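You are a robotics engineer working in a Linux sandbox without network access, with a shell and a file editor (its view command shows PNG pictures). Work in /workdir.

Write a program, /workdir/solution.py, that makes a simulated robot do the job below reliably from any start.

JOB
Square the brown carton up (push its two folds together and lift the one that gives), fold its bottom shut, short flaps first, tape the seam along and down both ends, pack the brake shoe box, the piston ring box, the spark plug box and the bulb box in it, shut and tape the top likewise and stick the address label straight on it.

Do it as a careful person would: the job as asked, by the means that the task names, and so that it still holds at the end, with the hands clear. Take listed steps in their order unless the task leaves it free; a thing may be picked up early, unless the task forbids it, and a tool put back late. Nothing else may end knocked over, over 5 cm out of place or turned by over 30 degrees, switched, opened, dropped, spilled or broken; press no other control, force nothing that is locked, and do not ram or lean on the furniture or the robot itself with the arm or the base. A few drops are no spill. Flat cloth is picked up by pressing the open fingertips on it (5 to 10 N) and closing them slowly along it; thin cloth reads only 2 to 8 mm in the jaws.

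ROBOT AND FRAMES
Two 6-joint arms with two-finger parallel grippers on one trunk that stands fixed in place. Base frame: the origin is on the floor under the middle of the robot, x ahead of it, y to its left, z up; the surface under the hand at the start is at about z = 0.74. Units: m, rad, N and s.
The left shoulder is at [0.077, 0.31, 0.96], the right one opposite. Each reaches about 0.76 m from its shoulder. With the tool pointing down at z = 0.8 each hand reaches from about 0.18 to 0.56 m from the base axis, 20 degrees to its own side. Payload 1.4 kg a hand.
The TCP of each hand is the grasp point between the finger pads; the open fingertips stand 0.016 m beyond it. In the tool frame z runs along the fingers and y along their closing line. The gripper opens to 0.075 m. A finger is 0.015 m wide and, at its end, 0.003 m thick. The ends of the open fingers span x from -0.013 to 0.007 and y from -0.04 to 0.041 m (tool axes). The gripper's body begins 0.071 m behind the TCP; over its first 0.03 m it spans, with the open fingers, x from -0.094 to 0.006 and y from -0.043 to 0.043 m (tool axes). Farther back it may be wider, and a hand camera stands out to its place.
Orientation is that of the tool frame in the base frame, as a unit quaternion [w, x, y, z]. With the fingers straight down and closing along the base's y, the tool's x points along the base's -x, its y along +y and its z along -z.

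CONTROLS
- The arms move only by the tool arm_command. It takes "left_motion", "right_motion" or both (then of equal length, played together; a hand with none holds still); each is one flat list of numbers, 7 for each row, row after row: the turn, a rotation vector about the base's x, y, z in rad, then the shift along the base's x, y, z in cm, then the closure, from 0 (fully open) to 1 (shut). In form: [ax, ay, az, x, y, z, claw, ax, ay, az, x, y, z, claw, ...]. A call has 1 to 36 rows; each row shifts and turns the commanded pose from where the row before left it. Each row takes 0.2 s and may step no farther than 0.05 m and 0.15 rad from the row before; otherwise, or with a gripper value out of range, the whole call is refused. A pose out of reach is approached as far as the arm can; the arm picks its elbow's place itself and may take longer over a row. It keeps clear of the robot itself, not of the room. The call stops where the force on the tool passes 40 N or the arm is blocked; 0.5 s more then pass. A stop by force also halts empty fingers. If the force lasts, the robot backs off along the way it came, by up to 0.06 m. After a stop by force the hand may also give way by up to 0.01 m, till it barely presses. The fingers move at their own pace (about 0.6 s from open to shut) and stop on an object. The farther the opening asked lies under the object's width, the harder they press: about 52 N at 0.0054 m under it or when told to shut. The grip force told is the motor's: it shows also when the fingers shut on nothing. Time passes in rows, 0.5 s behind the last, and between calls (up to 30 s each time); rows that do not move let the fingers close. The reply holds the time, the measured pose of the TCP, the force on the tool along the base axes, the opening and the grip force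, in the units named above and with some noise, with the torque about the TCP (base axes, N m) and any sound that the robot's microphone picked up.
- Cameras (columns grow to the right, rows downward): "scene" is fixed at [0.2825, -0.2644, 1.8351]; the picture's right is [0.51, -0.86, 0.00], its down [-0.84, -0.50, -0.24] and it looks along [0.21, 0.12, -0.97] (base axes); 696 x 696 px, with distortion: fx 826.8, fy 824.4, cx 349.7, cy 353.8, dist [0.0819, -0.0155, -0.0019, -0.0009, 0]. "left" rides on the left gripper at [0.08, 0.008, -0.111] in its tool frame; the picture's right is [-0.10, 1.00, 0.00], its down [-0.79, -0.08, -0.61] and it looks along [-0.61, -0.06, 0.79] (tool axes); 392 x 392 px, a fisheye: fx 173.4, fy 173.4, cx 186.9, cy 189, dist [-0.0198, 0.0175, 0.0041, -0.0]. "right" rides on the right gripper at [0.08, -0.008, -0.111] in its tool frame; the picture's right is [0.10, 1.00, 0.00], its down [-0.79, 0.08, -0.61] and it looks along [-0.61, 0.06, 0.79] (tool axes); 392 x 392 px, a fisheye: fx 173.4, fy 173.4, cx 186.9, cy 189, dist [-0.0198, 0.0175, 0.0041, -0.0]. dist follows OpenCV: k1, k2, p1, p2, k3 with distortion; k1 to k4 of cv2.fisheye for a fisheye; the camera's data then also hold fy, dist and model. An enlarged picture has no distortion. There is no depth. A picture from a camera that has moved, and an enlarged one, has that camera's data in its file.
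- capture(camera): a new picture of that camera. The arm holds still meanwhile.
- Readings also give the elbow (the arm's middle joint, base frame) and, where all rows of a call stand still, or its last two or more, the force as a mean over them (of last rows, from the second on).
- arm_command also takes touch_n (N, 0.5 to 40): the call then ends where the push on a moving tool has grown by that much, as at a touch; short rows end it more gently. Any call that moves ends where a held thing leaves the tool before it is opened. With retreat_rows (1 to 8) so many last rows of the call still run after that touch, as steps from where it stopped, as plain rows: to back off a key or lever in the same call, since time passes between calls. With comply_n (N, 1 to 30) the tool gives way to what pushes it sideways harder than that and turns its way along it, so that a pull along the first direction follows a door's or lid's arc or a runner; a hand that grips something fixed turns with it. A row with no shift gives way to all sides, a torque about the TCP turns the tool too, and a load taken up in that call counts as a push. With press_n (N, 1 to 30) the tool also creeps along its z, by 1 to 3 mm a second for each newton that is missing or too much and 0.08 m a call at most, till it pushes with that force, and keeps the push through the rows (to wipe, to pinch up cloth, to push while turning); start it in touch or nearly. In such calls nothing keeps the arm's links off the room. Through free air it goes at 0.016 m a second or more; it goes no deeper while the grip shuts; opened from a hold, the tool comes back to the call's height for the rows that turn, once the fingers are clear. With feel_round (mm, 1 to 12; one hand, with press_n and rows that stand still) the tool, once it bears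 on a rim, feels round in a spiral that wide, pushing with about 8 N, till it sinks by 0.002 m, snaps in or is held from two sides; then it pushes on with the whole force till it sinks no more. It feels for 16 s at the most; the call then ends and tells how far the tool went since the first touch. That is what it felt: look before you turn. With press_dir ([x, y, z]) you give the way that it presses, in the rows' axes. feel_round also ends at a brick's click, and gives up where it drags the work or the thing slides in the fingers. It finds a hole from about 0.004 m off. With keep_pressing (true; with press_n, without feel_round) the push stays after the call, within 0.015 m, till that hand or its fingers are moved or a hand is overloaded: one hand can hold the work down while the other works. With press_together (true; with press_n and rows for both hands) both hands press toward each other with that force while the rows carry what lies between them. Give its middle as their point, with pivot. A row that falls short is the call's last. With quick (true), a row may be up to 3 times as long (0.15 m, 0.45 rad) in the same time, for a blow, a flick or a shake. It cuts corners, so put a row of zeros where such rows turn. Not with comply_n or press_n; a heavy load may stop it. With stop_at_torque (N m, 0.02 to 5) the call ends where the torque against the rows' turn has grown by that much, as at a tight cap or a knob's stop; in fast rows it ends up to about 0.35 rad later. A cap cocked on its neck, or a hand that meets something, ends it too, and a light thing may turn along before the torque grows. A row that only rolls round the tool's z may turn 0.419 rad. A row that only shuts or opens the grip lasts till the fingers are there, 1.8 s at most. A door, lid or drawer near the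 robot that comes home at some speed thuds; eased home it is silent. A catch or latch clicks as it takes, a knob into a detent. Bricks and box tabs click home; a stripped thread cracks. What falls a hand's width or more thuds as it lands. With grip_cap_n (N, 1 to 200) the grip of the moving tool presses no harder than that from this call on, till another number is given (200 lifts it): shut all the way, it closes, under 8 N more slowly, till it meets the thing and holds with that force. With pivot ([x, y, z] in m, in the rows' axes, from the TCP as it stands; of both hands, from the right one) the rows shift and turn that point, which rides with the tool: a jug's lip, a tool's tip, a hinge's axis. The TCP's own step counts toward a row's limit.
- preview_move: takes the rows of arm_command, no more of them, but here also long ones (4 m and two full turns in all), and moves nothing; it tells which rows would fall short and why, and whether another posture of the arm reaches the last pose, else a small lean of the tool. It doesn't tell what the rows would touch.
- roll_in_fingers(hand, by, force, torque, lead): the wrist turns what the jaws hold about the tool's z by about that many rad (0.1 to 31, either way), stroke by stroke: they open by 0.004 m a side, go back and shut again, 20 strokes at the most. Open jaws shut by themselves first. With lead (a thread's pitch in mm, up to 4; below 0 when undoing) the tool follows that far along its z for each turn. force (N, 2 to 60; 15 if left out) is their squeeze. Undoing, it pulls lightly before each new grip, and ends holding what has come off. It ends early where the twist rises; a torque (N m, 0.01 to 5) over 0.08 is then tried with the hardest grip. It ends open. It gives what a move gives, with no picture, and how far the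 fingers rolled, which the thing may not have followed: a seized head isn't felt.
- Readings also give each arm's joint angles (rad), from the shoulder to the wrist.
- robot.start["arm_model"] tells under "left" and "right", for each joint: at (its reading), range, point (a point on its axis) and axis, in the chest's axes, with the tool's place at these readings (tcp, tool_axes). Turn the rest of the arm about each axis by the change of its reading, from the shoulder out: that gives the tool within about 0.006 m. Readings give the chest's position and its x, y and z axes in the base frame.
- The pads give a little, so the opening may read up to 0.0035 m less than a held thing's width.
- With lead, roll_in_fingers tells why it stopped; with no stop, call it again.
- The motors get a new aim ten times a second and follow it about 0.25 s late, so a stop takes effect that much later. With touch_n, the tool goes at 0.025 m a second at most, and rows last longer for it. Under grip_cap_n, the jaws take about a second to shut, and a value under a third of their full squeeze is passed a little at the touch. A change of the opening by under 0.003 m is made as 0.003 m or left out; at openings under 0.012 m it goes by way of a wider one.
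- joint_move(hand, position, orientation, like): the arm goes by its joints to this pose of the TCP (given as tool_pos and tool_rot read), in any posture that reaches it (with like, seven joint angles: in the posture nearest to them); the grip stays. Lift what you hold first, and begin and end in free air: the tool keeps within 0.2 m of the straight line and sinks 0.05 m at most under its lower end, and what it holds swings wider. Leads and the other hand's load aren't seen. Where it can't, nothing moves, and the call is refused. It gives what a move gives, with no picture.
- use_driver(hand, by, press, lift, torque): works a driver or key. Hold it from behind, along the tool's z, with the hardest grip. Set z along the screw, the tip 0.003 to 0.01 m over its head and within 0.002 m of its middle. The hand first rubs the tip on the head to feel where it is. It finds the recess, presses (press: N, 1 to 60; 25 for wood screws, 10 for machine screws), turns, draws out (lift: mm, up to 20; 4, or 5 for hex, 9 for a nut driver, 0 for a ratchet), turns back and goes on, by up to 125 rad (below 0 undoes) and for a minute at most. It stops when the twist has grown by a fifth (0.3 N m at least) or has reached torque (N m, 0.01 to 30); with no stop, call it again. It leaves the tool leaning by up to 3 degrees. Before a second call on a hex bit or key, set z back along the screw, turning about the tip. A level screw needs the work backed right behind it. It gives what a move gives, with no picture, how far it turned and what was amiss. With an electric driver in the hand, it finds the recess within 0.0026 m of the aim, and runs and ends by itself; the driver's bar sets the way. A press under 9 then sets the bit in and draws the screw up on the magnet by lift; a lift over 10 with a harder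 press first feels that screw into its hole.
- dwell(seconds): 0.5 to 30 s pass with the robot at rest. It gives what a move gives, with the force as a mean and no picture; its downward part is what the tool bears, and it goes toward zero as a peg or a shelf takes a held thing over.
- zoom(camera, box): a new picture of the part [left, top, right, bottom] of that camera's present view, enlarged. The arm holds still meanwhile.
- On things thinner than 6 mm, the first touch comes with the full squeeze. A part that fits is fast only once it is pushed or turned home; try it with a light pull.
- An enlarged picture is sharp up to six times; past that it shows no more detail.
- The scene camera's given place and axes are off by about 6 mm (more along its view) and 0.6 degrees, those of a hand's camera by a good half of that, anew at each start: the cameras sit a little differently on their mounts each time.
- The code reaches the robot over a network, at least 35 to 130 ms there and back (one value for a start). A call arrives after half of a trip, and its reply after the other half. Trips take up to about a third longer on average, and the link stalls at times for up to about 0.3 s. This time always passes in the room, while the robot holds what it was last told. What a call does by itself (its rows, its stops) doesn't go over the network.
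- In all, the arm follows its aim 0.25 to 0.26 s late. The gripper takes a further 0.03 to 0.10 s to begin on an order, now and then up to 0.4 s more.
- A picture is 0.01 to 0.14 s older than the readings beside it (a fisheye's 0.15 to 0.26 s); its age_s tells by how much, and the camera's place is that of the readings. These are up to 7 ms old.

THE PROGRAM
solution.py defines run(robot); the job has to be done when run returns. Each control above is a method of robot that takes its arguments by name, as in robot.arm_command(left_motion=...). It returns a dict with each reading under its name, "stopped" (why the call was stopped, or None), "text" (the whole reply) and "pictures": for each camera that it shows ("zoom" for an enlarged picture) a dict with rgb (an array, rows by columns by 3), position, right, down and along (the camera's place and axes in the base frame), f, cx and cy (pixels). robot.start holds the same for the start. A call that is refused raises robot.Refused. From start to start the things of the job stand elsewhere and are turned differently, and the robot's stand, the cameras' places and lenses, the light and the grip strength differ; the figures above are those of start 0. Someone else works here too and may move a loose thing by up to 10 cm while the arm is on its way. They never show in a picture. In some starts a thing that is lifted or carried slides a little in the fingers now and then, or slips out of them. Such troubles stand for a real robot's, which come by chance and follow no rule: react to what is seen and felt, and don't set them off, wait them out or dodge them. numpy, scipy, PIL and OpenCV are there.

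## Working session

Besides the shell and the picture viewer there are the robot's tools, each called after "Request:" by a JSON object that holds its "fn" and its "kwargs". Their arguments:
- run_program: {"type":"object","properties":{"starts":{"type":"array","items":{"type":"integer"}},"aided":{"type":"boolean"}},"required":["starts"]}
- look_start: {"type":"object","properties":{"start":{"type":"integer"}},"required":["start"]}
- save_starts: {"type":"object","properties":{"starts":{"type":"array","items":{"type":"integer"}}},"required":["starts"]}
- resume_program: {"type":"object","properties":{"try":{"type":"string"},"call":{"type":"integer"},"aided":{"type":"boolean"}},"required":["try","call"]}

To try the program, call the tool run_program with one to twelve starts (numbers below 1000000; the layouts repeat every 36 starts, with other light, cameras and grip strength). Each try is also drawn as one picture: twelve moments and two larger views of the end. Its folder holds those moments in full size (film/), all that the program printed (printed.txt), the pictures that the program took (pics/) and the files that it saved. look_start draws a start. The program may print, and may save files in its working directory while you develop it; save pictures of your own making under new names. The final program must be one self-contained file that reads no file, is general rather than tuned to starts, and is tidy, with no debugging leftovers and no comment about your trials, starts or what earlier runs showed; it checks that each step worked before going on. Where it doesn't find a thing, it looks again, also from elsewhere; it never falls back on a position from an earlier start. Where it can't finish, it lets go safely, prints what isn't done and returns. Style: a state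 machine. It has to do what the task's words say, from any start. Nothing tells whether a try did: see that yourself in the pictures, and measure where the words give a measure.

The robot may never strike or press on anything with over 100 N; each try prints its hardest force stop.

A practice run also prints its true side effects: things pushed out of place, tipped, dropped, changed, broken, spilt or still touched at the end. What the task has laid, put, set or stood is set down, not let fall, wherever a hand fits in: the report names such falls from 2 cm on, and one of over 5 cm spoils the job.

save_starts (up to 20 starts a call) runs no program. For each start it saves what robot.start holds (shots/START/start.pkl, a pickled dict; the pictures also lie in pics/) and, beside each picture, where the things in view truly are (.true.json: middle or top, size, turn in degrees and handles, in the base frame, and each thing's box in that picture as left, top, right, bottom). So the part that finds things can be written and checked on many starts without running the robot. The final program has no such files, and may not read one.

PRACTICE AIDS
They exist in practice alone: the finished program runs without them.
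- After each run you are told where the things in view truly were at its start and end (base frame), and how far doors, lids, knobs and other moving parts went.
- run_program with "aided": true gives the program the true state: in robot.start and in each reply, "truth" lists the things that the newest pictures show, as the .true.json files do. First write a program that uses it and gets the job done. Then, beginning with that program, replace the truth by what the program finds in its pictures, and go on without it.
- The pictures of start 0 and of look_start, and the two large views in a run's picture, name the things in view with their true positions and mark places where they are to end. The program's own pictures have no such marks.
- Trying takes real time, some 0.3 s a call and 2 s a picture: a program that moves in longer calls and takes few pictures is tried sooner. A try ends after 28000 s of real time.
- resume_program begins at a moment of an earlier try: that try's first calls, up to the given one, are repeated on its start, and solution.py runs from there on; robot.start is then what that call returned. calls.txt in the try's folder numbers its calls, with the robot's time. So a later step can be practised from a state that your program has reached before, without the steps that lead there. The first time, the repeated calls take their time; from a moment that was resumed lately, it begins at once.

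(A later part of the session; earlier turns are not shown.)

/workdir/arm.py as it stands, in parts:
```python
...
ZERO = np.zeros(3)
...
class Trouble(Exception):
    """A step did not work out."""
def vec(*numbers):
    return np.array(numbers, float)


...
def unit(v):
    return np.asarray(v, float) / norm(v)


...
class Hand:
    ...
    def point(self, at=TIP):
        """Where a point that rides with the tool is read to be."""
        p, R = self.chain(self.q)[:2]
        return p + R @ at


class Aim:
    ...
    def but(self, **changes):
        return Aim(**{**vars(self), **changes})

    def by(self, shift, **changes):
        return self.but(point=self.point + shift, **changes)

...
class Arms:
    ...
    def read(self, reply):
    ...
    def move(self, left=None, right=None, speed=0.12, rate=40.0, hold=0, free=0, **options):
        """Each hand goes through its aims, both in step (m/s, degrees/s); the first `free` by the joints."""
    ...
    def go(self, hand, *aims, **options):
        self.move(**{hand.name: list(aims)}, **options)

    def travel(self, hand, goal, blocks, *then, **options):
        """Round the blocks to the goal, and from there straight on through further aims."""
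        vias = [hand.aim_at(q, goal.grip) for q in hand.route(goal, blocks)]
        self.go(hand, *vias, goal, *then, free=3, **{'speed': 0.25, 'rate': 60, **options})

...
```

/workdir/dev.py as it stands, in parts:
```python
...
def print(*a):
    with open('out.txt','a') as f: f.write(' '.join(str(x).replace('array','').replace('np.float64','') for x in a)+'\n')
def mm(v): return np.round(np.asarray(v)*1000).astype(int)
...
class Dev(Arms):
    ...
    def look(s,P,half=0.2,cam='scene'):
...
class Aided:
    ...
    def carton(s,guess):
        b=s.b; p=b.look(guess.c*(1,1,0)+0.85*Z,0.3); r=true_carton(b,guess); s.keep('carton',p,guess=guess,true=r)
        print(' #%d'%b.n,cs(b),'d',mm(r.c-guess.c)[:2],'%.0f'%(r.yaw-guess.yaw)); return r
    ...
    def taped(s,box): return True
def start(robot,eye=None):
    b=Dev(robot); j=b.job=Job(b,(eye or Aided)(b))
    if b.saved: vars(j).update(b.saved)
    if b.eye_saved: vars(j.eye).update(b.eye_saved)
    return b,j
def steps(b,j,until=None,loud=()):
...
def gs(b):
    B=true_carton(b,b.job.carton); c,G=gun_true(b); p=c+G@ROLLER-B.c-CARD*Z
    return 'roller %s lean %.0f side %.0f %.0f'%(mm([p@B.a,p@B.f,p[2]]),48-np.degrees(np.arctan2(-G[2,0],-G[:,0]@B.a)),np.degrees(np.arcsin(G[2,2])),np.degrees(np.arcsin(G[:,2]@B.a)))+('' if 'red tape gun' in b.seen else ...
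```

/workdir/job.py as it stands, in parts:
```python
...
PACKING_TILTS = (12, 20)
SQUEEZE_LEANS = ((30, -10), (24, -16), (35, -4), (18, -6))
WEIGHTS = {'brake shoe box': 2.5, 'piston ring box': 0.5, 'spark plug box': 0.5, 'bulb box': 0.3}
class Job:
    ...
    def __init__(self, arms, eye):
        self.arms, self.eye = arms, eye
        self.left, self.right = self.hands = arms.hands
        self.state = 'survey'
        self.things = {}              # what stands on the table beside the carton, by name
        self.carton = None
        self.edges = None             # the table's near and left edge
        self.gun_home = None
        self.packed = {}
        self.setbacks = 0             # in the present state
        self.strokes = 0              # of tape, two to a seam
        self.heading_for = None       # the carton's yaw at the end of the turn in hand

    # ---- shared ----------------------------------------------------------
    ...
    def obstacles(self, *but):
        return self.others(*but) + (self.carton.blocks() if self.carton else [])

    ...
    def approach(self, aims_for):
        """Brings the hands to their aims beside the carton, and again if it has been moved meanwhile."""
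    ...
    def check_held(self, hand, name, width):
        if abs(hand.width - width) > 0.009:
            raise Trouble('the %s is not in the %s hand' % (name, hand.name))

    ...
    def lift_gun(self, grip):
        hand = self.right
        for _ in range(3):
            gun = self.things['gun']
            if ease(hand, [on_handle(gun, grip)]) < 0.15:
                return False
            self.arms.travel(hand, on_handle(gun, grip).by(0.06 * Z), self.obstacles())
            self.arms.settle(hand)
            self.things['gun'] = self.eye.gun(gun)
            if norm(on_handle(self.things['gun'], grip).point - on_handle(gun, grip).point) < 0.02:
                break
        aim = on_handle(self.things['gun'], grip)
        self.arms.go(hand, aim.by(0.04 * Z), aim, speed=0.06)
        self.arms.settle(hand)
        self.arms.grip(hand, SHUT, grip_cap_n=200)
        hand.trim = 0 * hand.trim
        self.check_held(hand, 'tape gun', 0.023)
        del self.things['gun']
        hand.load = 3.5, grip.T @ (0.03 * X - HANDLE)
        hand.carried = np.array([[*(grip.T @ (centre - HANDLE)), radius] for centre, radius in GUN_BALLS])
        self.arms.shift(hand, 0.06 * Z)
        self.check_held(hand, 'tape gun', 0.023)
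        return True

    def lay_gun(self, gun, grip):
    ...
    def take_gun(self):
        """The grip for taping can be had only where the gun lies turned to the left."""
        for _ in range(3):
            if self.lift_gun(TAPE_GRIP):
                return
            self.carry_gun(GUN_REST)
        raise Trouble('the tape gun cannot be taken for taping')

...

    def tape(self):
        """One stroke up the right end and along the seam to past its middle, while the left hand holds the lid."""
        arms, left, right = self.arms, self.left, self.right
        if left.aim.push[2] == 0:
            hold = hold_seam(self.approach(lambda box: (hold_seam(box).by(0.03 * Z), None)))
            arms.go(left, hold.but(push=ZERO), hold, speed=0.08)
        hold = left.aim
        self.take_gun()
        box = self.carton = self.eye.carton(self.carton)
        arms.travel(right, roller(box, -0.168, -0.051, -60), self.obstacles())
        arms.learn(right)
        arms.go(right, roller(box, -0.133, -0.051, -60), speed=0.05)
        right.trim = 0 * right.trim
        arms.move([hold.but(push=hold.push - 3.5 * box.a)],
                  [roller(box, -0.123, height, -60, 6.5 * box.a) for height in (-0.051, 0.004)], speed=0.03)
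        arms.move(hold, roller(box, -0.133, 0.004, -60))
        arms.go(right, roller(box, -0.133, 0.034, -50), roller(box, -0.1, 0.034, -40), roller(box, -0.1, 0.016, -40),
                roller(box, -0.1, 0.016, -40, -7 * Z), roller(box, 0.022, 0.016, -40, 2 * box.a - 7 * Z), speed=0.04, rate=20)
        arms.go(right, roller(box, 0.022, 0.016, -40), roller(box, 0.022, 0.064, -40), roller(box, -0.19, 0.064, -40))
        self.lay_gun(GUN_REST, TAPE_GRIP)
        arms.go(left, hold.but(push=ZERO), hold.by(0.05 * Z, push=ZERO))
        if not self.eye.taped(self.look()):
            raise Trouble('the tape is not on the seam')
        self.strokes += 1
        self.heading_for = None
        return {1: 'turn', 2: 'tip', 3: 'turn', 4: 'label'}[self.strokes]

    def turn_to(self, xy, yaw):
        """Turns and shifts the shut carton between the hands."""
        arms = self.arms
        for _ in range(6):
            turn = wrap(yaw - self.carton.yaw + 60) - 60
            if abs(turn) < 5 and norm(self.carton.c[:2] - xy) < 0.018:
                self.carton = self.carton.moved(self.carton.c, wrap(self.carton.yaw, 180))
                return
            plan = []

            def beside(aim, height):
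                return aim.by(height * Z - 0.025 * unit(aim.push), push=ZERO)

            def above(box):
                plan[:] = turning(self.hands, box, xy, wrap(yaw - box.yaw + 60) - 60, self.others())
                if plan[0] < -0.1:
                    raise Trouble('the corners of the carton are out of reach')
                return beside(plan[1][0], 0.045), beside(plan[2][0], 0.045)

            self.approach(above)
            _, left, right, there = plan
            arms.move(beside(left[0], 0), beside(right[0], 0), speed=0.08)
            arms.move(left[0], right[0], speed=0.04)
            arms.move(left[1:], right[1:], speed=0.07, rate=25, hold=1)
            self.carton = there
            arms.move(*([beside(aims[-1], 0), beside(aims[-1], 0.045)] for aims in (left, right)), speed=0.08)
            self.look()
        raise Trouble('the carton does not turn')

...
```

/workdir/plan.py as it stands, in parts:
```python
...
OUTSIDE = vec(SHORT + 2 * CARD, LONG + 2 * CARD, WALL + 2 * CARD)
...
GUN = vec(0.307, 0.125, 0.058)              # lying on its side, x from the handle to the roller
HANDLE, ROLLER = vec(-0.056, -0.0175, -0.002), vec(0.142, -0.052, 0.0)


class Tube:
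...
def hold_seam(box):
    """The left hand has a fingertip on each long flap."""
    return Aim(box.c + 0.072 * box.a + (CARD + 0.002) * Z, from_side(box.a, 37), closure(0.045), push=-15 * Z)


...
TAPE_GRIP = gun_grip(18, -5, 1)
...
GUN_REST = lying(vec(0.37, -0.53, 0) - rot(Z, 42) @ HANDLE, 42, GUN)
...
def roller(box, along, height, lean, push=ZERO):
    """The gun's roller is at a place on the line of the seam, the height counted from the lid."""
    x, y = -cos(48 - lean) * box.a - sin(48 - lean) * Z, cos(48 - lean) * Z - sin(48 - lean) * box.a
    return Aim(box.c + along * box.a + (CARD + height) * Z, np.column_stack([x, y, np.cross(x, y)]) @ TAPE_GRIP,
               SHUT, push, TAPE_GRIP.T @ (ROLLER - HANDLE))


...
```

```bash
cd /workdir; cat arm.py
```

```text
from contextlib import suppress

import numpy as np
from scipy.spatial.transform import Rotation

# --------------------------------------------------------------------------
# Geometry
# --------------------------------------------------------------------------
X, Y, Z = np.eye(3)
ZERO = np.zeros(3)
TABLE = 0.74


class Trouble(Exception):
    """A step did not work out."""


def vec(*numbers):
    return np.array(numbers, float)


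def norm(v):
    return float(np.linalg.norm(v))


def unit(v):
    return np.asarray(v, float) / norm(v)


def sin(degrees):
    return np.sin(np.radians(degrees))


def cos(degrees):
    return np.cos(np.radians(degrees))


def wrap(degrees, period=360.0):
    return (degrees + period / 2) % period - period / 2


def heading(degrees):
    return vec(cos(degrees), sin(degrees), 0)


def bearing(v):
    return float(np.degrees(np.arctan2(v[1], v[0])))


def about(axis, radians):
    """The matrix of a turn about a unit axis, or a stack of them for many angles."""
    x, y, z = axis
    k = np.array([[0, -z, y], [z, 0, -x], [-y, x, 0]])
    radians = np.asarray(radians)[..., None, None]
    return np.eye(3) + np.sin(radians) * k + (1 - np.cos(radians)) * (k @ k)


def rot(axis, degrees):
    return about(unit(axis), np.radians(degrees))


def turned(rotvec):
    return about(unit(rotvec), norm(rotvec)) if norm(rotvec) > 1e-12 else np.eye(3)


def rotvec(matrix):
    return Rotation.from_matrix(matrix).as_rotvec()


def frame(z, x):
    """The axes whose z is given and whose x lies as near to x as it can."""
    z = unit(z)
    x = unit(x - z * (x @ z))
    return np.column_stack([x, np.cross(z, x), z])


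def tool(azimuth, tilt, roll=0.0):
    """Fingers down, raised by tilt toward azimuth and rolled about themselves."""
    return rot(Z, azimuth) @ rot(Y, -tilt) @ frame(-Z, -X) @ rot(Z, roll)


class Block:
    """A box in the room."""

    def __init__(self, centre, size, R=np.eye(3)):
        self.centre, self.size, self.R = np.asarray(centre, float), np.asarray(size, float), R

    def distance(self, points):
        d = abs((points - self.centre) @ self.R) - self.size / 2
        return np.linalg.norm(np.maximum(d, 0), axis=-1) + np.minimum(d.max(-1), 0)

    def moved(self, centre, turn=np.eye(3)):
        return Block(centre, self.size, turn @ self.R)


# --------------------------------------------------------------------------
# The arms
# --------------------------------------------------------------------------
JOINT_LOW = vec(-2.583, -1.536, 0.30, -1.536, 0.035, -2.059)
JOINT_HIGH = vec(3.019, 2.059, 3.054, 1.536, 3.107, 2.059)
STIFFNESS = vec(80, 80, 80, 10, 10, 10)                    # N m / rad
DEAD_BAND = vec(0.006, 0.019, 0.017, 0.018, 0.013, 0.012)  # rad, from friction
DROOP = vec(0, -0.003, -0.003, 0, 0, 0)                    # rad
SOFTNESS = 0.003                                           # m / N, roughly
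MOST_GIVE = 0.112                                          # a command farther off counts as blocked
TIP = vec(-0.002, 0, 0.016)                                # the fingertips, tool axes
OPEN, SHUT = 0.0, 1.0
FINGER_BALLS = np.array(    # x, y, z, radius in tool axes, with the jaws shut
    [(x, side * r, z, r) for side in (1, -1)
     for x, z, r in ((-0.003, 0.011, 0.004), (-0.004, -0.008, 0.007), (-0.003, -0.035, 0.009),
                     (-0.035, -0.025, 0.007), (-0.065, -0.055, 0.007))])
HAND_BALLS = np.array(
    [(x, y, z, 0.008) for x in (-0.088, -0.044, 0.0) for y in (-0.037, 0, 0.037) for z in (-0.078, -0.098)]
    + [(0.03, 0, -0.125, 0.012), (0.055, 0, -0.125, 0.014), (0.08, 0, -0.111, 0.02),
       (-0.044, 0, -0.125, 0.035), (-0.044, 0, -0.166, 0.038), (-0.044, 0, -0.2, 0.038)])
BULK_BALLS = np.array(      # the hand as the robot sees it when it keeps its arms apart
    [(-0.009, 0, -0.009, 0.012), (-0.015, 0, -0.048, 0.034), (-0.037, 0, -0.09, 0.062),
     (-0.048, 0, -0.166, 0.066), (0.071, 0, -0.097, 0.026)])
NOTHING = np.zeros((0, 4))
BODY = [Block((0, 0, 0.72), (0.31, 0.84, 0.3)), Block((-0.02, 0, 1.1), (0.12, 0.12, 0.6)),
        Block((0.05, 0.3, 0.92), (0.13, 0.13, 0.2)), Block((0.05, -0.3, 0.92), (0.13, 0.13, 0.2))]


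def closure(width):
    return float(np.clip(1 - width / 0.075, 0, 1))


def opening(grip):
    return 0.075 * (1 - grip)


class Hand:
    """One arm: its kinematics, what it was last told and what it reads."""

    def __init__(self, name):
        self.name = name
        self.side = 1 if name == 'left' else -1
        self.base = vec(0.06, 0.3 * self.side, 0.96)
        self.q = None                 # joint angles as read
        self.width = None             # opening as read
        self.sent = None              # commanded position and axes
        self.aim = None               # where it is meant to be
        self.sense = np.zeros(6)      # the way each joint last slid
        self.trim = np.zeros(6)       # learnt correction of the command
        self.load = (0.0, ZERO)       # weight and centre of what it carries
        self.carried = NOTHING        # balls that stand in for what it carries
        self.other = None

    def chain(self, q):
        """Position and axes of the tool, and each joint's point and axis (for one q or many)."""
        s = self.side
        steps = ((0.02, 0, 0), (0, 0, 0.264), (0.245, 0, 0.06), (0.074, 0, 0),
                 (0, 0, 0), (0.1663, 0, -0.044))
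        axes = (-s * Z, Y, Y, Y, s * Z, -s * X)
        q = q - vec(0, 0, np.pi / 2, 0, np.pi / 2, 0)
        p, R, points, ways = self.base + 0 * q[..., :3], np.eye(3), [], []
        for i, (axis, step) in enumerate(zip(axes, steps)):
            R = R @ about(axis, q[..., i])
            points.append(p)
            ways.append(R @ axis)
            p = p + R @ step
        return p, R @ np.column_stack([-Z, Y, X]), np.stack(points, -2), np.stack(ways, -2)

    def solve(self, p, R):
        """Joint angles for one pose or many, limits aside; too far a pose gives a stretched arm."""
        x, z = R[..., 0], R[..., 2]
        d = p - 0.1663 * z - 0.044 * x - self.base
        azimuth = np.arctan2(d[..., 1], d[..., 0])
        out = about(Z, azimuth) @ X
        aside = np.clip(z[..., 1] * out[..., 0] - z[..., 0] * out[..., 1], -1, 1)
        pitch = np.arctan2(-z[..., 2], (z * out).sum(-1))
        r, h = (d * out).sum(-1) - 0.02 - 0.074 * np.cos(pitch), d[..., 2] + 0.074 * np.sin(pitch)
        upper, fore = 0.264, np.hypot(0.245, 0.06)
        bend = np.arccos(np.clip((r * r + h * h - upper ** 2 - fore ** 2) / (2 * upper * fore), -1, 1))
        q2 = np.arctan2(r, h) - np.arctan2(fore * np.sin(bend), upper + fore * np.cos(bend))
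        q3 = bend + np.arctan2(0.06, 0.245)
        q4 = wrap(pitch - q2 - q3 + np.pi / 2, 2 * np.pi)
        x0 = -np.sin(pitch)[..., None] * out - np.cos(pitch)[..., None] * Z
        q6 = -self.side * np.arctan2((x * np.cross(z, x0)).sum(-1), (x * x0).sum(-1))
        return np.stack([-self.side * azimuth, q2, q3, q4, np.pi / 2 + self.side * np.arcsin(aside), q6], -1)

    def placed(self, q, own, radii):
        """Centres and radii of the hand's own balls and of six that stand in for forearm and wrist."""
        p, R, joints, _ = self.chain(q)
        elbow, wrist, beyond = (joints[..., i:i + 1, :] for i in (2, 3, 4))
        arm = elbow + vec(0, 0.25, 0.5, 0.75, 1)[:, None] * (wrist - elbow)
        centres = p[..., None, :] + own[:, :3] @ np.swapaxes(R, -1, -2)
        return np.concatenate([centres, arm, (wrist + beyond) / 2], -2), np.r_[own[:, 3], radii]

    def balls(self, q, width):
        fingers = FINGER_BALLS + np.outer(np.sign(FINGER_BALLS[:, 1]), vec(0, width / 2, 0, 0))
        return self.placed(q, np.vstack([fingers, HAND_BALLS, self.carried]), (0.05, 0.045, 0.04, 0.04, 0.04, 0.04))

    def apart(self, q, other_q):
        """The gap between the two arms."""
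        (centres, radii), (others, their_radii) = (
            hand.placed(angles, np.vstack([BULK_BALLS, hand.carried]), (0.045, 0.056, 0.054, 0.05, 0.04, 0.06))
            for hand, angles in ((self, q), (self.other, other_q)))
        distances = np.linalg.norm(centres[..., :, None, :] - others[..., None, :, :], axis=-1)
        return (distances - radii[:, None] - their_radii).min((-1, -2))

    def gaps(self, q, blocks, width=0.0, floor=TABLE, alone=False):
        """The least gap to the floor, the robot itself and the blocks, for one q or many."""
        centres, radii = self.balls(q, width)
        gaps = [(centres[..., 2] - radii).min(-1) - floor] + ([] if alone else [self.apart(q, self.other.q) - 0.025])
        gaps += [(part.distance(centres[..., :-6, :]) - radii[:-6]).min(-1) - 0.01 for part in BODY]
        return np.min(gaps + [(block.distance(centres) - radii).min(-1) for block in blocks], axis=0)

    def route(self, goal, blocks, margin=0.03):
        """Joint angles by way of which the arm gets to the goal with room to spare."""
        ends = np.array([self.angles(self.aim), self.angles(goal)])
        width = max(self.width, opening(goal.grip if goal.grip is not None else self.aim.grip))
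        at_ends = self.gaps(ends, blocks, width)
        chance = np.random.default_rng(0)
        best, spread = ends[0] + vec(1, 2)[:, None] / 3 * (ends[1] - ends[0]), 0.0
        for spread in (0.0, 0.25, 0.5, 0.25, 0.12):
            vias = best + spread * chance.normal(size=(100 if spread else 1, 2, 6)) * vec(1, 1, 1, 1, 1, 0.4)
            vias = np.clip(np.concatenate([best[None], vias]), JOINT_LOW + 0.05, JOINT_HIGH - 0.05)
            knots = np.concatenate([0 * vias[:, :1] + ends[0], vias, 0 * vias[:, :1] + ends[1]], 1)
            q = np.concatenate([np.linspace(knots[:, i], knots[:, i + 1], 9, axis=1) for i in range(3)], 1)
            strides = np.linalg.norm(np.diff(q, axis=1, prepend=q[:, :1]) * vec(4, 4, 4, 2, 2, 1) / 10, axis=-1)
            gone = np.cumsum(strides, 1)
            wanted = np.minimum(margin, np.minimum(at_ends[0] + 0.2 * gone, at_ends[1] + 0.2 * (gone[:, -1:] - gone)))
            lack = np.maximum(wanted - self.gaps(q, blocks, width) - 0.003, 0).max(1)
            pick = np.argmin(gone[:, -1] + 50 * lack)
            best = vias[pick]
            if spread == 0 and lack[pick] == 0:
                break
        if lack[pick] > margin:
            raise Trouble('there is no free way for the %s hand' % self.name)
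        return best

    def aim_at(self, q, grip=None):
        p, R = self.chain(q)[:2]
        return Aim(p + R @ TIP, R, grip)

    def angles(self, aim):
        return self.solve(aim.point - aim.R @ aim.at, aim.R)

    def command(self, aim):
        """The joint command under which the soft arm holds this aim, friction aside."""
        q = self.angles(aim)
        p, R, points, ways = self.chain(q)
        weight, centre = self.load
        torque = (np.cross(aim.point - points, aim.push) + aim.twist
                  + np.cross(p + R @ centre - points, weight * Z))
        give = (torque * ways).sum(1) / STIFFNESS
        return q + give * min(1, MOST_GIVE / (norm(self.chain(q + give)[0] - p) + 1e-9)) + DROOP

    @property
    def R(self):
        return self.chain(self.q)[1]

    def point(self, at=TIP):
        """Where a point that rides with the tool is read to be."""
        p, R = self.chain(self.q)[:2]
        return p + R @ at


class Aim:
    """A pose of a hand, given by the place of the tool's point `at`, and its push there."""

    def __init__(self, point, R, grip=None, push=ZERO, at=TIP, twist=ZERO):
        self.point, self.R, self.grip = np.asarray(point, float), R, grip
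        self.push, self.at, self.twist = push, at, twist

    def but(self, **changes):
        return Aim(**{**vars(self), **changes})

    def by(self, shift, **changes):
        return self.but(point=self.point + shift, **changes)

    def about(self, at):
        """The same pose, told by another point of the tool."""
        point = self.point + self.R @ (at - self.at)
        return self.but(point=point, at=at, twist=self.twist + np.cross(self.point - point, self.push))

    def toward(self, other, share):
        a = self.about(other.at)
        mixed = {k: getattr(a, k) + share * (getattr(other, k) - getattr(a, k))
                 for k in ('point', 'push', 'twist')}
        return other.but(R=turned(share * rotvec(other.R @ a.R.T)) @ a.R, **mixed)


class Arms:
    """Moves both hands along lists of aims, making up for their softness and friction."""

    def __init__(self, robot):
        self.robot = robot
        self.rips = 0                 # how often tape has been heard coming off the roll
        self.left, self.right = self.hands = Hand('left'), Hand('right')
        self.left.other, self.right.other = self.right, self.left
        self.read(robot.start)
        for hand in self.hands:
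            self.restart(hand, OPEN)

    def read(self, reply):
        self.rips += sum(line.count('rip') for line in reply.get('text', '').splitlines() if line.startswith('heard'))
        for hand in self.hands:
            if hand.name + '_tool_pos' in reply:
                w, x, y, z = reply[hand.name + '_tool_rot']
                hand.q = hand.solve(np.array(reply[hand.name + '_tool_pos']),
                                    Rotation.from_quat([x, y, z, w]).as_matrix())
                hand.width = reply[hand.name + '_gripper_width']
        return reply

    @staticmethod
    def restart(hand, grip):
        """Takes up from where a stop has left the hand."""
        hand.sent = hand.chain(hand.q)[:2]
        hand.aim = Aim(hand.point(), hand.R, grip)
        hand.sense, hand.trim = np.zeros(6), np.zeros(6)

    def move(self, left=None, right=None, speed=0.12, rate=40.0, hold=0, free=0, **options):
        """Each hand goes through its aims, both in step (m/s, degrees/s); the first `free` by the joints."""
        plans = {hand: aims if isinstance(aims, list) else [aims]
                 for hand, aims in zip(self.hands, (left, right)) if aims is not None}
        steps = {hand: [] for hand in plans}
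        for i in range(max(map(len, plans.values()))):
            legs = {}
            for hand, aims in plans.items():
                a, b = steps[hand][-1] if i else hand.aim, aims[min(i, len(aims) - 1)]
                legs[hand] = a, b.but(grip=a.grip) if b.grip is None else b
            count = max(self.rows_for(a, b, speed, rate) for a, b in legs.values())
            for hand, (a, b) in legs.items():
                qa, qb = hand.angles(a), hand.angles(b)
                for share in np.arange(1, count + 1) / count:
                    step = a.toward(b, share)
                    if i < free:
                        p, step.R = hand.chain(qa + share * (qb - qa))[:2]
                        step.point = p + step.R @ step.at
                    steps[hand].append(step)
        commands = {hand: self.commands(hand, steps[hand]) for hand in plans}
        self.play({hand: c + c[-1:] * hold for hand, c in commands.items()}, **options)

    @staticmethod
    def rows_for(a, b, speed, rate):
        a = a.about(b.at)
        seconds = max(norm(b.point - a.point + SOFTNESS * (b.push - a.push)) / speed,
                      np.degrees(norm(rotvec(b.R @ a.R.T))) / rate, norm(b.push - a.push) / 15)
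        return max(1, int(np.ceil(seconds / 0.2 - 1e-6)))

    @staticmethod
    def commands(hand, steps):
        """Joint commands that lead each joint by its dead band the way it is to slide."""
        commands, before = [], hand.angles(hand.aim)
        for step in steps:
            q = hand.angles(step)
            hand.sense = np.clip(hand.sense + (q - before) / 0.002, -1, 1)
            commands.append((hand.command(step) + hand.sense * DEAD_BAND + hand.trim, step.grip))
            before = q
        hand.aim = steps[-1]
        return commands

    def play(self, commands, **options):
        rows = {hand: [] for hand in commands}
        for entries in zip(*commands.values()):
            shifts = {}
            for hand, (q, grip) in zip(commands, entries):
                p, R = hand.chain(np.clip(q, JOINT_LOW + 0.004, JOINT_HIGH - 0.004))[:2]
                shifts[hand] = rotvec(R @ hand.sent[1].T), p - hand.sent[0], grip
                hand.sent = p, R
            parts = 1 + int(max(max(norm(turn) / 0.145, norm(shift) / 0.048) for turn, shift, _ in shifts.values()))
            for hand, (turn, shift, grip) in shifts.items():
                rows[hand] += [[*(turn / parts), *(100 * shift / parts), grip]] * parts
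        short = set()
        for first in range(0, len(next(iter(rows.values()))), 36):
            motions = {hand.name + '_motion': [float(x) for row in rows[hand][first:first + 36] for x in row]
                       for hand in rows}
            reply = self.read(self.robot.arm_command(**motions, **options))
            if reply['stopped']:
                for hand in rows:
                    self.restart(hand, motions[hand.name + '_motion'][-1])
                raise Trouble('a move was cut short: ' + reply['stopped'][:110])
            short |= {hand for hand in rows if hand.name + ' hand out of reach' in reply['text']}
        for hand in short:
            self.anchor(hand, reply)
        for hand in short:
            if norm(hand.point(hand.aim.at) - hand.aim.point) > 0.035 or norm(hand.aim.push) > 0:
                self.restart(hand, hand.aim.grip)
                raise Trouble('the %s hand does not get to its aim' % hand.name)

    def anchor(self, hand, reply):
        """A command that fell short lies somewhere unknown, so it is set anew to where the hand is."""
        hand.sent = hand.chain(hand.q)[:2]
        position, orientation, like = (list(reply[hand.name + key]) for key in ('_tool_pos', '_tool_rot', '_joint angles'))
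        with suppress(self.robot.Refused):
            self.read(self.robot.joint_move(hand=hand.name, position=position, orientation=orientation, like=like))

    @staticmethod
    def learn(*hands, gain=0.8):
        """Adds what a hand still lacks of its aim to its further commands."""
        for hand in hands:
            hand.trim = hand.trim + gain * (hand.angles(hand.aim) - hand.q)

    def settle(self, *hands):
        """In free air, takes out what is left between the aim and the readings."""
        commands = {}
        for hand in hands:
            error = hand.angles(hand.aim) - hand.q
            hand.sense = np.where(abs(error) > 0.15 * DEAD_BAND, np.sign(error), hand.sense)
            hand.trim = hand.trim + error
            commands[hand] = [(hand.command(hand.aim) + hand.sense * DEAD_BAND + hand.trim, hand.aim.grip)] * 2
        self.play(commands)

    def go(self, hand, *aims, **options):
        self.move(**{hand.name: list(aims)}, **options)

    def travel(self, hand, goal, blocks, *then, **options):
        """Round the blocks to the goal, and from there straight on through further aims."""
        vias = [hand.aim_at(q, goal.grip) for q in hand.route(goal, blocks)]
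        self.go(hand, *vias, goal, *then, free=3, **{'speed': 0.25, 'rate': 60, **options})

    def shift(self, hand, by, **options):
        self.go(hand, hand.aim.by(by), **options)

    def wait(self, seconds):
        self.read(self.robot.dwell(seconds=seconds))

    def grip(self, hand, grip, **options):
        self.go(hand, hand.aim.but(grip=grip), hold=3, **options)


def scores(hand, p, R, blocks=(), width=0.0, floor=-1.0):
    """For each pose: 1 where the joints and the hand have all the room they need, below 0 where they have none."""
    q = hand.solve(p, R)
    joints = np.degrees(np.minimum(q - JOINT_LOW, JOINT_HIGH - q).min(-1)) / 20
    free = hand.gaps(q, blocks, width, floor, alone=True) / 0.015
    return np.minimum(np.minimum(joints, free), 1) + 0.05 * np.minimum(joints, 2)


def ease(hand, aims, blocks=()):
    """The worst score among the aims."""
    p, R = np.array([aim.point - aim.R @ aim.at for aim in aims]), np.array([aim.R for aim in aims])
    return float(scores(hand, p, R, blocks, max(opening(aim.grip) for aim in aims)).min())
```

```bash
cd /workdir; cat dev.py; echo -----; cat exp.py; echo ----; cat last.sh mk.sh lk.py; ls runs | tail -15
```

```text
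from job import *
import pickle,glob,os,sys,io,cv2
np.set_printoptions(precision=3,suppress=True,linewidth=170)
def print(*a):
    with open('out.txt','a') as f: f.write(' '.join(str(x).replace('array','').replace('np.float64','') for x in a)+'\n')
def mm(v): return np.round(np.asarray(v)*1000).astype(int)
def project(pic,P):
    d=np.atleast_2d(P)-pic['position']; x=d@pic['right'];y=d@pic['down'];z=d@pic['along']
    m=pic.get('model'); fy=pic.get('fy',pic['f'])
    if m=='fisheye':
        r=np.hypot(x,y)+1e-12; t=np.arctan2(r,z); k=pic['dist']; td=t*(1+k[0]*t**2+k[1]*t**4+k[2]*t**6+k[3]*t**8); a,b=x/r*td,y/r*td
    else:
        a,b=x/z,y/z
        if m=='radial':
            k1,k2,p1,p2,k3=pic['dist']; r2=a*a+b*b; g=1+k1*r2+k2*r2*r2+k3*r2**3
            a,b=a*g+2*p1*a*b+p2*(r2+2*a*a),b*g+p1*(r2+2*b*b)+2*p2*a*b
    return np.column_stack([pic['cx']+pic['f']*a,pic['cy']+fy*b])
def _make(name):
    c=globals()[name]; return c.__new__(c)
class Pk(pickle.Pickler):
    def persistent_id(s,o):
        if type(o).__name__ in ('Aim','Block','Box','Tube','Grasp'): return (type(o).__name__,vars(o))
class Un(pickle.Unpickler):
    def persistent_load(s,p): o=_make(p[0]); o.__dict__.update(p[1]); return o
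def records(f):
    with open(f,'rb') as fh:
        while fh.peek(1): yield Un(fh).load()
class Dev(Arms):
    def __init__(s,robot):
        s.errs=[]; s.T={}; s.n=0; s.cam=robot.start.get('pictures',{}).get('scene'); s.seen=[]; s.quiet=True; s.job=None; s.saved=None; s.eye_saved=None; s.watch=None
        super().__init__(robot); s.n=0
        if s.clock>0:
            best=[]
            for f in sorted(glob.glob('/workdir/runs/*/log2.pkl'),key=lambda f:int(f[14:-9].split('_')[0]))[::-1][:40]:
                for e in records(f):
                    if abs(e['t']-s.clock)<31: best.append((np.abs(np.array(e['q'])-[h.q for h in s.hands]).max()+0.01*abs(e['t']-s.clock),-len(best),f,e))
            d,_,f,e=min(best); print('resumed',f[14:-9],e['n'],e['job']['state'],'dt %.2f d %.3f'%(e['t']-s.clock,d))
            s.T={**e['T'],**s.T}; s.saved=e['job']; s.n=e['n']; s.cam=e['cam']; s.eye_saved=e.get('eye')
            for h,d in zip(s.hands,e['h']): h.sent,h.sense,h.trim,h.load,h.aim,h.carried=d
    def read(s,r):
        s.n+=1
        if 'clock' in r: s.clock=r['clock']
        if 'left_force' in r: s.last=r
        for t in r.get('truth',[]): s.T[t['name'].replace('brown carton ','')]=t
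        s.seen=[t['name'].replace('brown carton ','') for t in r.get('truth',[])]
        extra=[l for l in r.get('text','').split('\n') if 'sound' in l or 'heard' in l or 'thud' in l or 'out of reach' in l]
        if extra: print('  #%d'%s.n,*extra)
        return super().read(r)
    def log(s):
        with open('log2.pkl','ab') as f:
            Pk(f).dump(dict(t=s.clock,n=s.n,T=s.T,seen=s.seen,job={k:v for k,v in vars(s.job).items() if k not in ('arms','eye','left','right','hands')},q=[h.q for h in s.hands],cam=s.cam and {k:v for k,v in s.cam.items() if k!='rgb'},
                eye=s.job.eye.memory(),h=[(h.sent,h.sense,h.trim,h.load,h.aim,h.carried) for h in s.hands]))
    def play(s,commands,**o):
        for h,c in commands.items():
            q=np.array([x[0] for x in c]); ov=np.maximum(JOINT_LOW-q,q-JOINT_HIGH).max(0)
            if ov.max()>0.03: print('  #%d !limit'%(s.n+1),h.name,np.round(np.degrees(np.maximum(ov,0))))
        try: super().play(commands,**o)
        finally:
            s.log()
            if not s.quiet: s.show(*commands)
    def F(s,h): return np.array(s.last[h.name+'_force'])
    def show(s,*hs):
        print('#%d'%s.n,*['%s%s e%s F%s%s'%(h.name[0],mm(h.point(h.aim.at)),mm(h.point(h.aim.at)-h.aim.point),np.round(s.F(h)).astype(int),' w%.1f'%(h.width*1000) if 0.0005<h.width<0.074 else '') for h in hs],s.watch(s) if s.watch else '')
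    def snap(s,cam='scene'):
        p=s.read(s.robot.capture(camera=cam))['pictures'][cam]
        if cam=='scene': s.cam=p
        s.log(); return p
    def wait(s,t): s.read(s.robot.dwell(seconds=t)); s.log()
    def look(s,P,half=0.2,cam='scene'):
        if cam=='scene':
            if s.cam is None: s.snap()
            c=s.cam
        else:
            h=getattr(s,cam); R=h.R; sg=h.side
            c=dict(position=h.point(vec(.08,.008*sg,-.111)),right=R@[-.1*sg,1,0],down=R@[-.79,-.08*sg,-.61],along=R@[-.61,-.06*sg,.79],f=173.4,cx=190,cy=190,model='fisheye',dist=[0,0,0,0])
        u,v=project(c,P)[0]; W=696 if cam=='scene' else 392
        a=min(W/2,half*c['f']/norm(np.array(P)-c['position'])); u=np.clip(u,a,W-a); v=np.clip(v,a,W-a)
        r=s.read(s.robot.zoom(camera=cam,box=[int(u-a),int(v-a),int(u+a),int(v+a)]))['pictures']['zoom']; s.log(); return r
def cpose(b):
    """middle of the front wall, carton axes (u,t,n), opening angle"""
    th=[b.T[n]['now'] if n!='back wall' else 180-b.T[n]['now'] for n in ('left wall','right wall','back wall') if n in b.seen] or [b.T['left wall']['now']]
    t=th[0]; e=vec(cos(t),0,sin(t)); m=vec(-sin(t),0,cos(t)); A=vec(-.12,0,.00175); B=A+.24*X
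    M={'brown carton':('centre',0*X),'left wall':('centre',A+.085*e+.00175*m),'right wall':('centre',B+.085*e-.00175*m),'back wall':('centre',A+.17*e+.12*X+.00175*Z)}
    for s,nm in ((-1,'bottom'),(1,'top')):
        M['front %s flap'%nm]=('pivot',s*.0507*Y); M['back %s flap'%nm]=('pivot',M['back wall'][1]+s*.0507*Y)
        for k in ('left','right'): M['%s %s flap'%(k,nm)]=('pivot',M[k+' wall'][1]+s*.0468*Y)
    ns=[n for n in M if n in b.seen]
    if len(ns)<3: ns=[n for n in M if n in b.T]
    P=np.array([M[n][1] for n in ns]); Q=np.array([b.T[n][M[n][0]] for n in ns])
    R=Rotation.align_vectors(Q-Q.mean(0),P-P.mean(0))[0].as_matrix()
    return Q.mean(0)-R@P.mean(0),R,t
def cmid(b):
    O,R,t=cpose(b); return O+R@vec(.085*cos(t),0,.00175+.085*sin(t)),R
def cs(b):
    O,R,t=cpose(b); return ' '.join(['C',str(mm(cmid(b)[0])),'y%.0f p%.0f'%(bearing(R[:,0])+90,np.degrees(np.arccos(np.clip(-R[2,1],-1,1))))+(' r%.0f'%np.degrees(np.arcsin(R[2,0])) if abs(R[2,0])>0.03 else '')+(' th%.0f'%t if abs(t-89)>3 else ''),' '.join('%s=%d%s'%(''.join(w[0] for w in n.split()[:2]),t['now'],'' if n in b.seen else '?') for n,t in sorted(b.T.items()) if 'flap' in n and abs(t['now'])>2.5 and not (b.job.strokes>0 and 'bottom' in n and t['now']>87))])
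def true_carton(b,guess=None):
    O,R,t=cpose(b); c=cmid(b)[0]
    if abs(R[2,1])<0.7:
        f=R[:,1]*np.sign(R[0,1]); return Tube(O if R[2,2]>0 and t<80 or t>100 else c-(0.085*cos(t)*R[:,0]*np.sign(R[2,2])),bearing(f),t if t>2.5 else 0,b.job.strokes>0)
    up='bottom' if R[2,1]<0 else 'top'; n=R[:,2]; want=heading(guess.yaw if guess else 0); sg=np.sign(n@want)
    yaw=bearing(n*sg); yaw=yaw if guess is None else guess.yaw+wrap(yaw-guess.yaw)
    B=Box(c,yaw,UPSIDE_DOWN if up=='bottom' else UPRIGHT)
    lr=('left','right') if R[:,0]@B.a<0 else ('right','left'); nf=('front','back') if sg>0 else ('back','front')
    for k,nm in zip(SIDES,lr+nf): B.angle[k]=b.T['%s %s flap'%(nm,up)]['now']
    return B
def true_block(t): return Block(t['centre'],t['size'],rot(Z,t['yaw']))
def true_label(b):
    t=b.T['address label']; return Block(t['centre'],LABEL,rot(Z,t['yaw']+90))
class Aided:
    def __init__(s,b): s.b=b
    def memory(s): return None
    def keep(s,what,pic,**k):
        b=s.b; pic=dict(pic); pic['rgb']=cv2.imencode('.png',pic['rgb'])[1]
        with open('looks.pkl','ab') as f: Pk(f).dump(dict(what=what,pic=pic,n=b.n,state=b.job.state,strokes=b.job.strokes,T=b.T,seen=b.seen,q=[h.q for h in b.hands],w=[h.width for h in b.hands],carried=[h.carried for h in b.hands],**k))
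    def survey(s):
        b=s.b; c=b.snap(); s.keep('survey',c)
        xs=np.arange(0.19,1.0,0.002); ys=np.arange(-0.6,0.7,0.002); Xg,Yg=np.meshgrid(xs,ys,indexing='ij')
        uv=project(c,np.column_stack([Xg.ravel(),Yg.ravel(),0*Xg.ravel()+0.74])).astype(np.float32)
        im=cv2.GaussianBlur(cv2.remap(c['rgb'],uv[:,0].reshape(Xg.shape),uv[:,1].reshape(Xg.shape),cv2.INTER_LINEAR).astype(float)+1,(0,0),1)
        teal=(im[...,1]/im[...,0]>1.15)&(im[...,1]>im[...,2]*0.9)&(im[...,1]>45)
        ne=xs[np.argmax(teal.sum(1)>40)]; le=ys[len(ys)-1-np.argmax(teal[(xs>ne)&(xs<ne+0.35)].sum(0)[::-1]>30)]
        l=true_label(b); things={n:true_block(b.T[n]) for n in ITEMS}
        things.update(label=l,feeder=lying(l.centre+0.026*l.R[:,0],bearing(l.R[:,0]),FEEDER),leaflet=Block((ne+0.55,l.centre[1]-0.33,0.87),(0.2,0.42,0.27)))
        print('edges %.3f %.3f'%(ne,le),cs(b))
        return (ne,le),things,true_carton(b)
    def items(s,names,things):
        s.keep('items',s.b.snap()); return {n:true_block(s.b.T[n]) for n in names}
    def item_below(s,hand,name,item):
        s.keep('item',s.b.snap(hand.name),name=name,hand=hand.name); return true_block(s.b.T[name])
    def gun(s,guess):
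        s.keep('gun',s.b.snap('right'),guess=guess); g=s.b.T['red tape gun']
        if 'red tape gun' not in s.b.seen: print('  gun not seen')
        return lying(g['centre'],g['yaw'],GUN)
    def carton(s,guess):
        b=s.b; p=b.look(guess.c*(1,1,0)+0.85*Z,0.3); r=true_carton(b,guess); s.keep('carton',p,guess=guess,true=r)
        print(' #%d'%b.n,cs(b),'d',mm(r.c-guess.c)[:2],'%.0f'%(r.yaw-guess.yaw)); return r
    def moved(s,guess):
        b=s.b; p=b.look(guess.c*(1,1,0)+0.85*Z,0.3); r=true_carton(b,guess); s.keep('moved',p,guess=guess,true=r)
        return norm(r.c-guess.c)>0.012 or abs(r.yaw-guess.yaw)>5
    def taped(s,box): return True
def start(robot,eye=None):
    b=Dev(robot); j=b.job=Job(b,(eye or Aided)(b))
    if b.saved: vars(j).update(b.saved)
    if b.eye_saved: vars(j.eye).update(b.eye_saved)
    return b,j
def steps(b,j,until=None,loud=()):
    import traceback
    try:
        while j.state and j.state!=until:
            print('==',j.state,'#%d'%b.n,'t%.0f'%b.clock); b.quiet=j.state not in loud; b.watch=cs; b.log()
            j.state=getattr(j,j.state)()
        b.log(); print('== end',j.state,'#%d'%b.n)
    except Trouble as e: print('#%d'%b.n,'TROUBLE',e,[f.lineno and f.name for f in traceback.extract_tb(e.__traceback__)][1:-2])
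    except Exception: print('#%d'%b.n,traceback.format_exc()[-700:])
def gun_true(b):
    g=b.T['red tape gun']; G=b.right.R@TAPE_GRIP.T
    a=unit(G@[-.093,-.018,0]); t=unit(np.array(g['handles'][0])-g['centre']); G=turned(np.cross(a,t))@G
    return np.array(g['centre']),G
def gs(b):
    B=true_carton(b,b.job.carton); c,G=gun_true(b); p=c+G@ROLLER-B.c-CARD*Z
    return 'roller %s lean %.0f side %.0f %.0f'%(mm([p@B.a,p@B.f,p[2]]),48-np.degrees(np.arctan2(-G[2,0],-G[:,0]@B.a)),np.degrees(np.arcsin(G[2,2])),np.degrees(np.arcsin(G[:,2]@B.a)))+('' if 'red tape gun' in b.seen else '(old)')
-----
def run(robot):
    b,j=start(robot); box=j.carton; L,R=b.hands; hold=L.aim
    def show(n): print(gs(b),np.round(b.F(R)@box.R),b.rips-n)
    def land(z,f):
        n=b.rips; A=lambda x,p: roller(box,x,z,-60,p*box.a).by(f*box.f)
        b.move(hold,[R.aim.by(-0.012*box.a,push=ZERO),A(-0.14,0),A(-0.133,0)],speed=0.05)
        b.move(hold.but(push=hold.push-3.5*box.a),A(-0.123,6.5),speed=0.04,hold=1)
        print('z %.3f f %.3f'%(z,f)); show(n); return b.rips>n
    land(-0.085,0.004)
    for z in np.arange(-0.079,0.012,0.006):
        n=b.rips; b.go(R,roller(box,-0.123,z,-60,6.5*box.a).by(0.004*box.f),speed=0.04); show(n)
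    b.move(hold,[R.aim.by(-0.012*box.a,push=ZERO),R.aim.by(-0.06*box.a+0.02*Z,push=ZERO)])
    b.look(box.c-0.12*box.a-0.04*Z,0.1,'right')
----
#!/bin/bash
cd /workdir; d=$(ls -dt runs/* | head -1); echo $d $(tail -1 $d/calls.txt); grep -v "^ *$" $d/out.txt | python3 -c "
import sys,re
t=sys.stdin.read().replace('\n   C ',' C'); t=re.sub(r' +',' ',t); t=t.replace('[ ','[').replace('( ','(')
print('\n'.join(l[:400] for l in t.strip().split('\n')[-${3:-60}:]))"
rm -f tmp/a.png; f=$(ls $d/pics/*.png 2>/dev/null | grep -v '/000_' | tail -n ${4:-6}); [ -n "$f" ] && python3 montage.py ${1:-3} ${2:-500} tmp/a.png $f; true
#!/bin/bash
# concatenates the given modules into solution.py
python3 - "$@" <<'P'
import sys,re
out=[]
for f in sys.argv[1:]:
    s=open(f).read()
    s=s.split("if __name__=='__main__':")[0]
    s=re.sub(r'^from (kin|lib|dev|vis|arm|job|eye|plan) import \*\n','',s,flags=re.M)
    out.append(s)
src='import json,time\n'+'\n'.join(out)
compile(src,'solution.py','exec')
open('solution.py','w').write(src)
P
"""lk.py RUN n n n : montage of recorded looks"""
import sys; sys.path.insert(0,'/workdir')
from dev import *
from builtins import print
d=glob.glob('/workdir/runs/%s_*'%sys.argv[1])[0]; recs=list(records(d+'/looks.pkl')); want=[int(a) for a in sys.argv[2:]]
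print([(r['n'],r['what'][:2]) for r in recs] if not want else '')
ims=[cv2.resize(cv2.imdecode(r['pic']['rgb'],1)[...,::-1],(600,600),interpolation=cv2.INTER_AREA) for r in recs if r['n'] in want]
if ims:
    while len(ims)%3 and len(ims)>3: ims.append(ims[0]*0)
    cv2.imwrite('/workdir/tmp/a.png',np.vstack([np.hstack(ims[i:i+3]) for i in range(0,len(ims),3)]))
061_start20
062_start20
063_start20
064_start20
065_start20
066_start20
067_start20
068_start20
069_start20
070_start20
071_start20
072_start20
073_start20
074_start20
075_start20
```

```bash
cd /workdir; python3 - <<'P'
s=open('job.py').read()
a=s.index("    def tape(self):"); b=s.index("    def turn_to(self")
new='''    def roll_tape(self, path, push, rips):
        """Rolls along a path, and again further aside till the tape is heard to come off the roll all the way."""
        arms, hand, box, hold = self.arms, self.right, self.carton, self.left.aim
        away = -0.03 * unit(push)
        for aside in self.aside + SIDE_STEPS:
            aims = [aim.by(aside * box.f) for aim in path]
            arms.go(hand, aims[0].by(away), aims[0].by(0.6 * away), speed=0.08)
            heard, drift, touches = arms.rips, 0.0, []
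            for aim in aims[:1] + aims:
                arms.move(hold.but(push=hold.push - push * (0.55, 0.55, 0)), aim.by(-drift * box.f, push=push), speed=0.04)
                touches.append(hand.point(aim.at) - aim.point)
                drift += 0.7 * touches[-1] @ box.f
                print('   ',mm(touches[-1]@box.R),arms.rips-heard,gs(arms))
            arms.move(hold, [hand.aim.by(0.3 * away, push=ZERO), aims[-1].by(away)], speed=0.08)
            self.check_held(hand, 'tape gun', HANDLE_WIDTH)
            if arms.rips - heard >= rips:
                self.aside = aside
                return np.median(touches, axis=0)
        raise Trouble('the tape does not take')

    def tape(self):
        """Tapes up the right end and along the seam to past its middle, while the left hand holds the lid."""
        arms, left, right = self.arms, self.left, self.right
        if left.aim.push[2] == 0:
            hold = hold_seam(self.approach(lambda box: (hold_seam(box).by(0.03 * Z), None)))
            arms.go(left, hold.but(push=ZERO), hold, speed=0.08)
        hold = left.aim
        self.take_gun()
        box = self.carton = self.eye.carton(self.carton)
        wall = -OUTSIDE[1] / 2 - ROLLER_RADIUS
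        arms.travel(right, roller(box, wall - 0.04, -0.064, -60), self.obstacles())
        wall += box.a @ self.roll_tape([roller(box, wall, height, -60) for height in np.linspace(-0.064, 0, 5)], 7 * box.a, 3)
        arms.go(right, roller(box, wall - 0.02, 0.045, -50), speed=0.08, rate=25)
        self.roll_tape([roller(box, wall + along, ROLLER_RADIUS, -40) for along in np.linspace(0.03, 0.16, 7)], -7 * Z, 5)
        arms.go(right, roller(box, 0.022, 0.064, -40), roller(box, -0.19, 0.064, -40))
        self.lay_gun(GUN_REST, TAPE_GRIP)
        arms.go(left, hold.but(push=ZERO), hold.by(0.05 * Z, push=ZERO))
        if not self.eye.taped(self.look()):
            raise Trouble('the tape is not on the seam')
        self.strokes += 1
        return {1: 'turn', 2: 'tip', 3: 'turn', 4: 'label'}[self.strokes]

'''
s=s[:a]+new+s[b:]
s=s.replace("        self.heading_for = None       # the carton's yaw at the end of the turn in hand\n","        self.aside = 0.004            # how far beside the seam the roller has to be aimed\n")
s=s.replace("'tape gun', 0.023)","'tape gun', HANDLE_WIDTH)")
s=s.replace("SQUEEZE_LEANS = (","SIDE_STEPS = vec(0, -12, 12, -24, 24, -6, 6) / 1000\nSQUEEZE_LEANS = (")
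open('job.py','w').write(s)
s=open('plan.py').read()
s=s.replace("HANDLE, ROLLER = vec(-0.056, -0.0175, -0.002), vec(0.142, -0.052, 0.0)\n","HANDLE, ROLLER = vec(-0.056, -0.0175, -0.002), vec(0.142, -0.052, 0.0)\nHANDLE_WIDTH, ROLLER_RADIUS = 0.023, 0.012\n")
open('plan.py','w').write(s)
P
cat > exp.py <<'P'
def run(robot):
    b,j=start(robot); j.aside=getattr(j,'aside',0.004); steps(b,j,until='tip')
P
./mk.sh arm.py plan.py job.py dev.py exp.py; grep -h "roller" runs/075*/out.txt | head -20
```

```text
roller [-134   -2  -92] lean -57 side -2 -1 [  3. -10.  -2.] 0
roller [-135   -3  -92] lean -56 side -2 -0 [-0. -8. -8.] 0
roller [-135   -3  -86] lean -56 side -2 -0 [ -1.  -7. -10.] 0
roller [-135   -3  -81] lean -56 side -2 -0 [-1. -7. -8.] 0
roller [-134   -5  -74] lean -56 side -1 -0 [-0. -7. -8.] 0
roller [-134   -5  -68] lean -56 side -1 -0 [-1. -7. -8.] 0
roller [-134   -6  -62] lean -57 side -1 -0 [-0. -7. -9.] 0
roller [-134   -5  -57] lean -56 side -1 -0 [ 0. -6. -8.] 0
roller [-134   -5  -50] lean -56 side -1 -0 [-0. -7. -8.] 1
roller [-134   -6  -44] lean -57 side -1 -0 [ 0. -7. -8.] 0
roller [-135   -4  -39] lean -56 side -1 -0 [-1. -6. -8.] 1
roller [-135   -4  -33] lean -56 side -1 -0 [ 0. -6. -9.] 0
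roller [-135   -4  -27] lean -56 side -1 -0 [ 0. -6. -9.] 0
roller [-135   -4  -21] lean -56 side -1 -0 [-1. -6. -8.] 1
roller [-135   -4  -14] lean -56 side -1 -0 [-1. -6. -8.] 0
roller [-135   -4   -9] lean -56 side -1 -0 [-1. -6. -9.] 0
roller [-126    1    7] lean -58 side -2 -0 [-1. -5. -4.] 1
```

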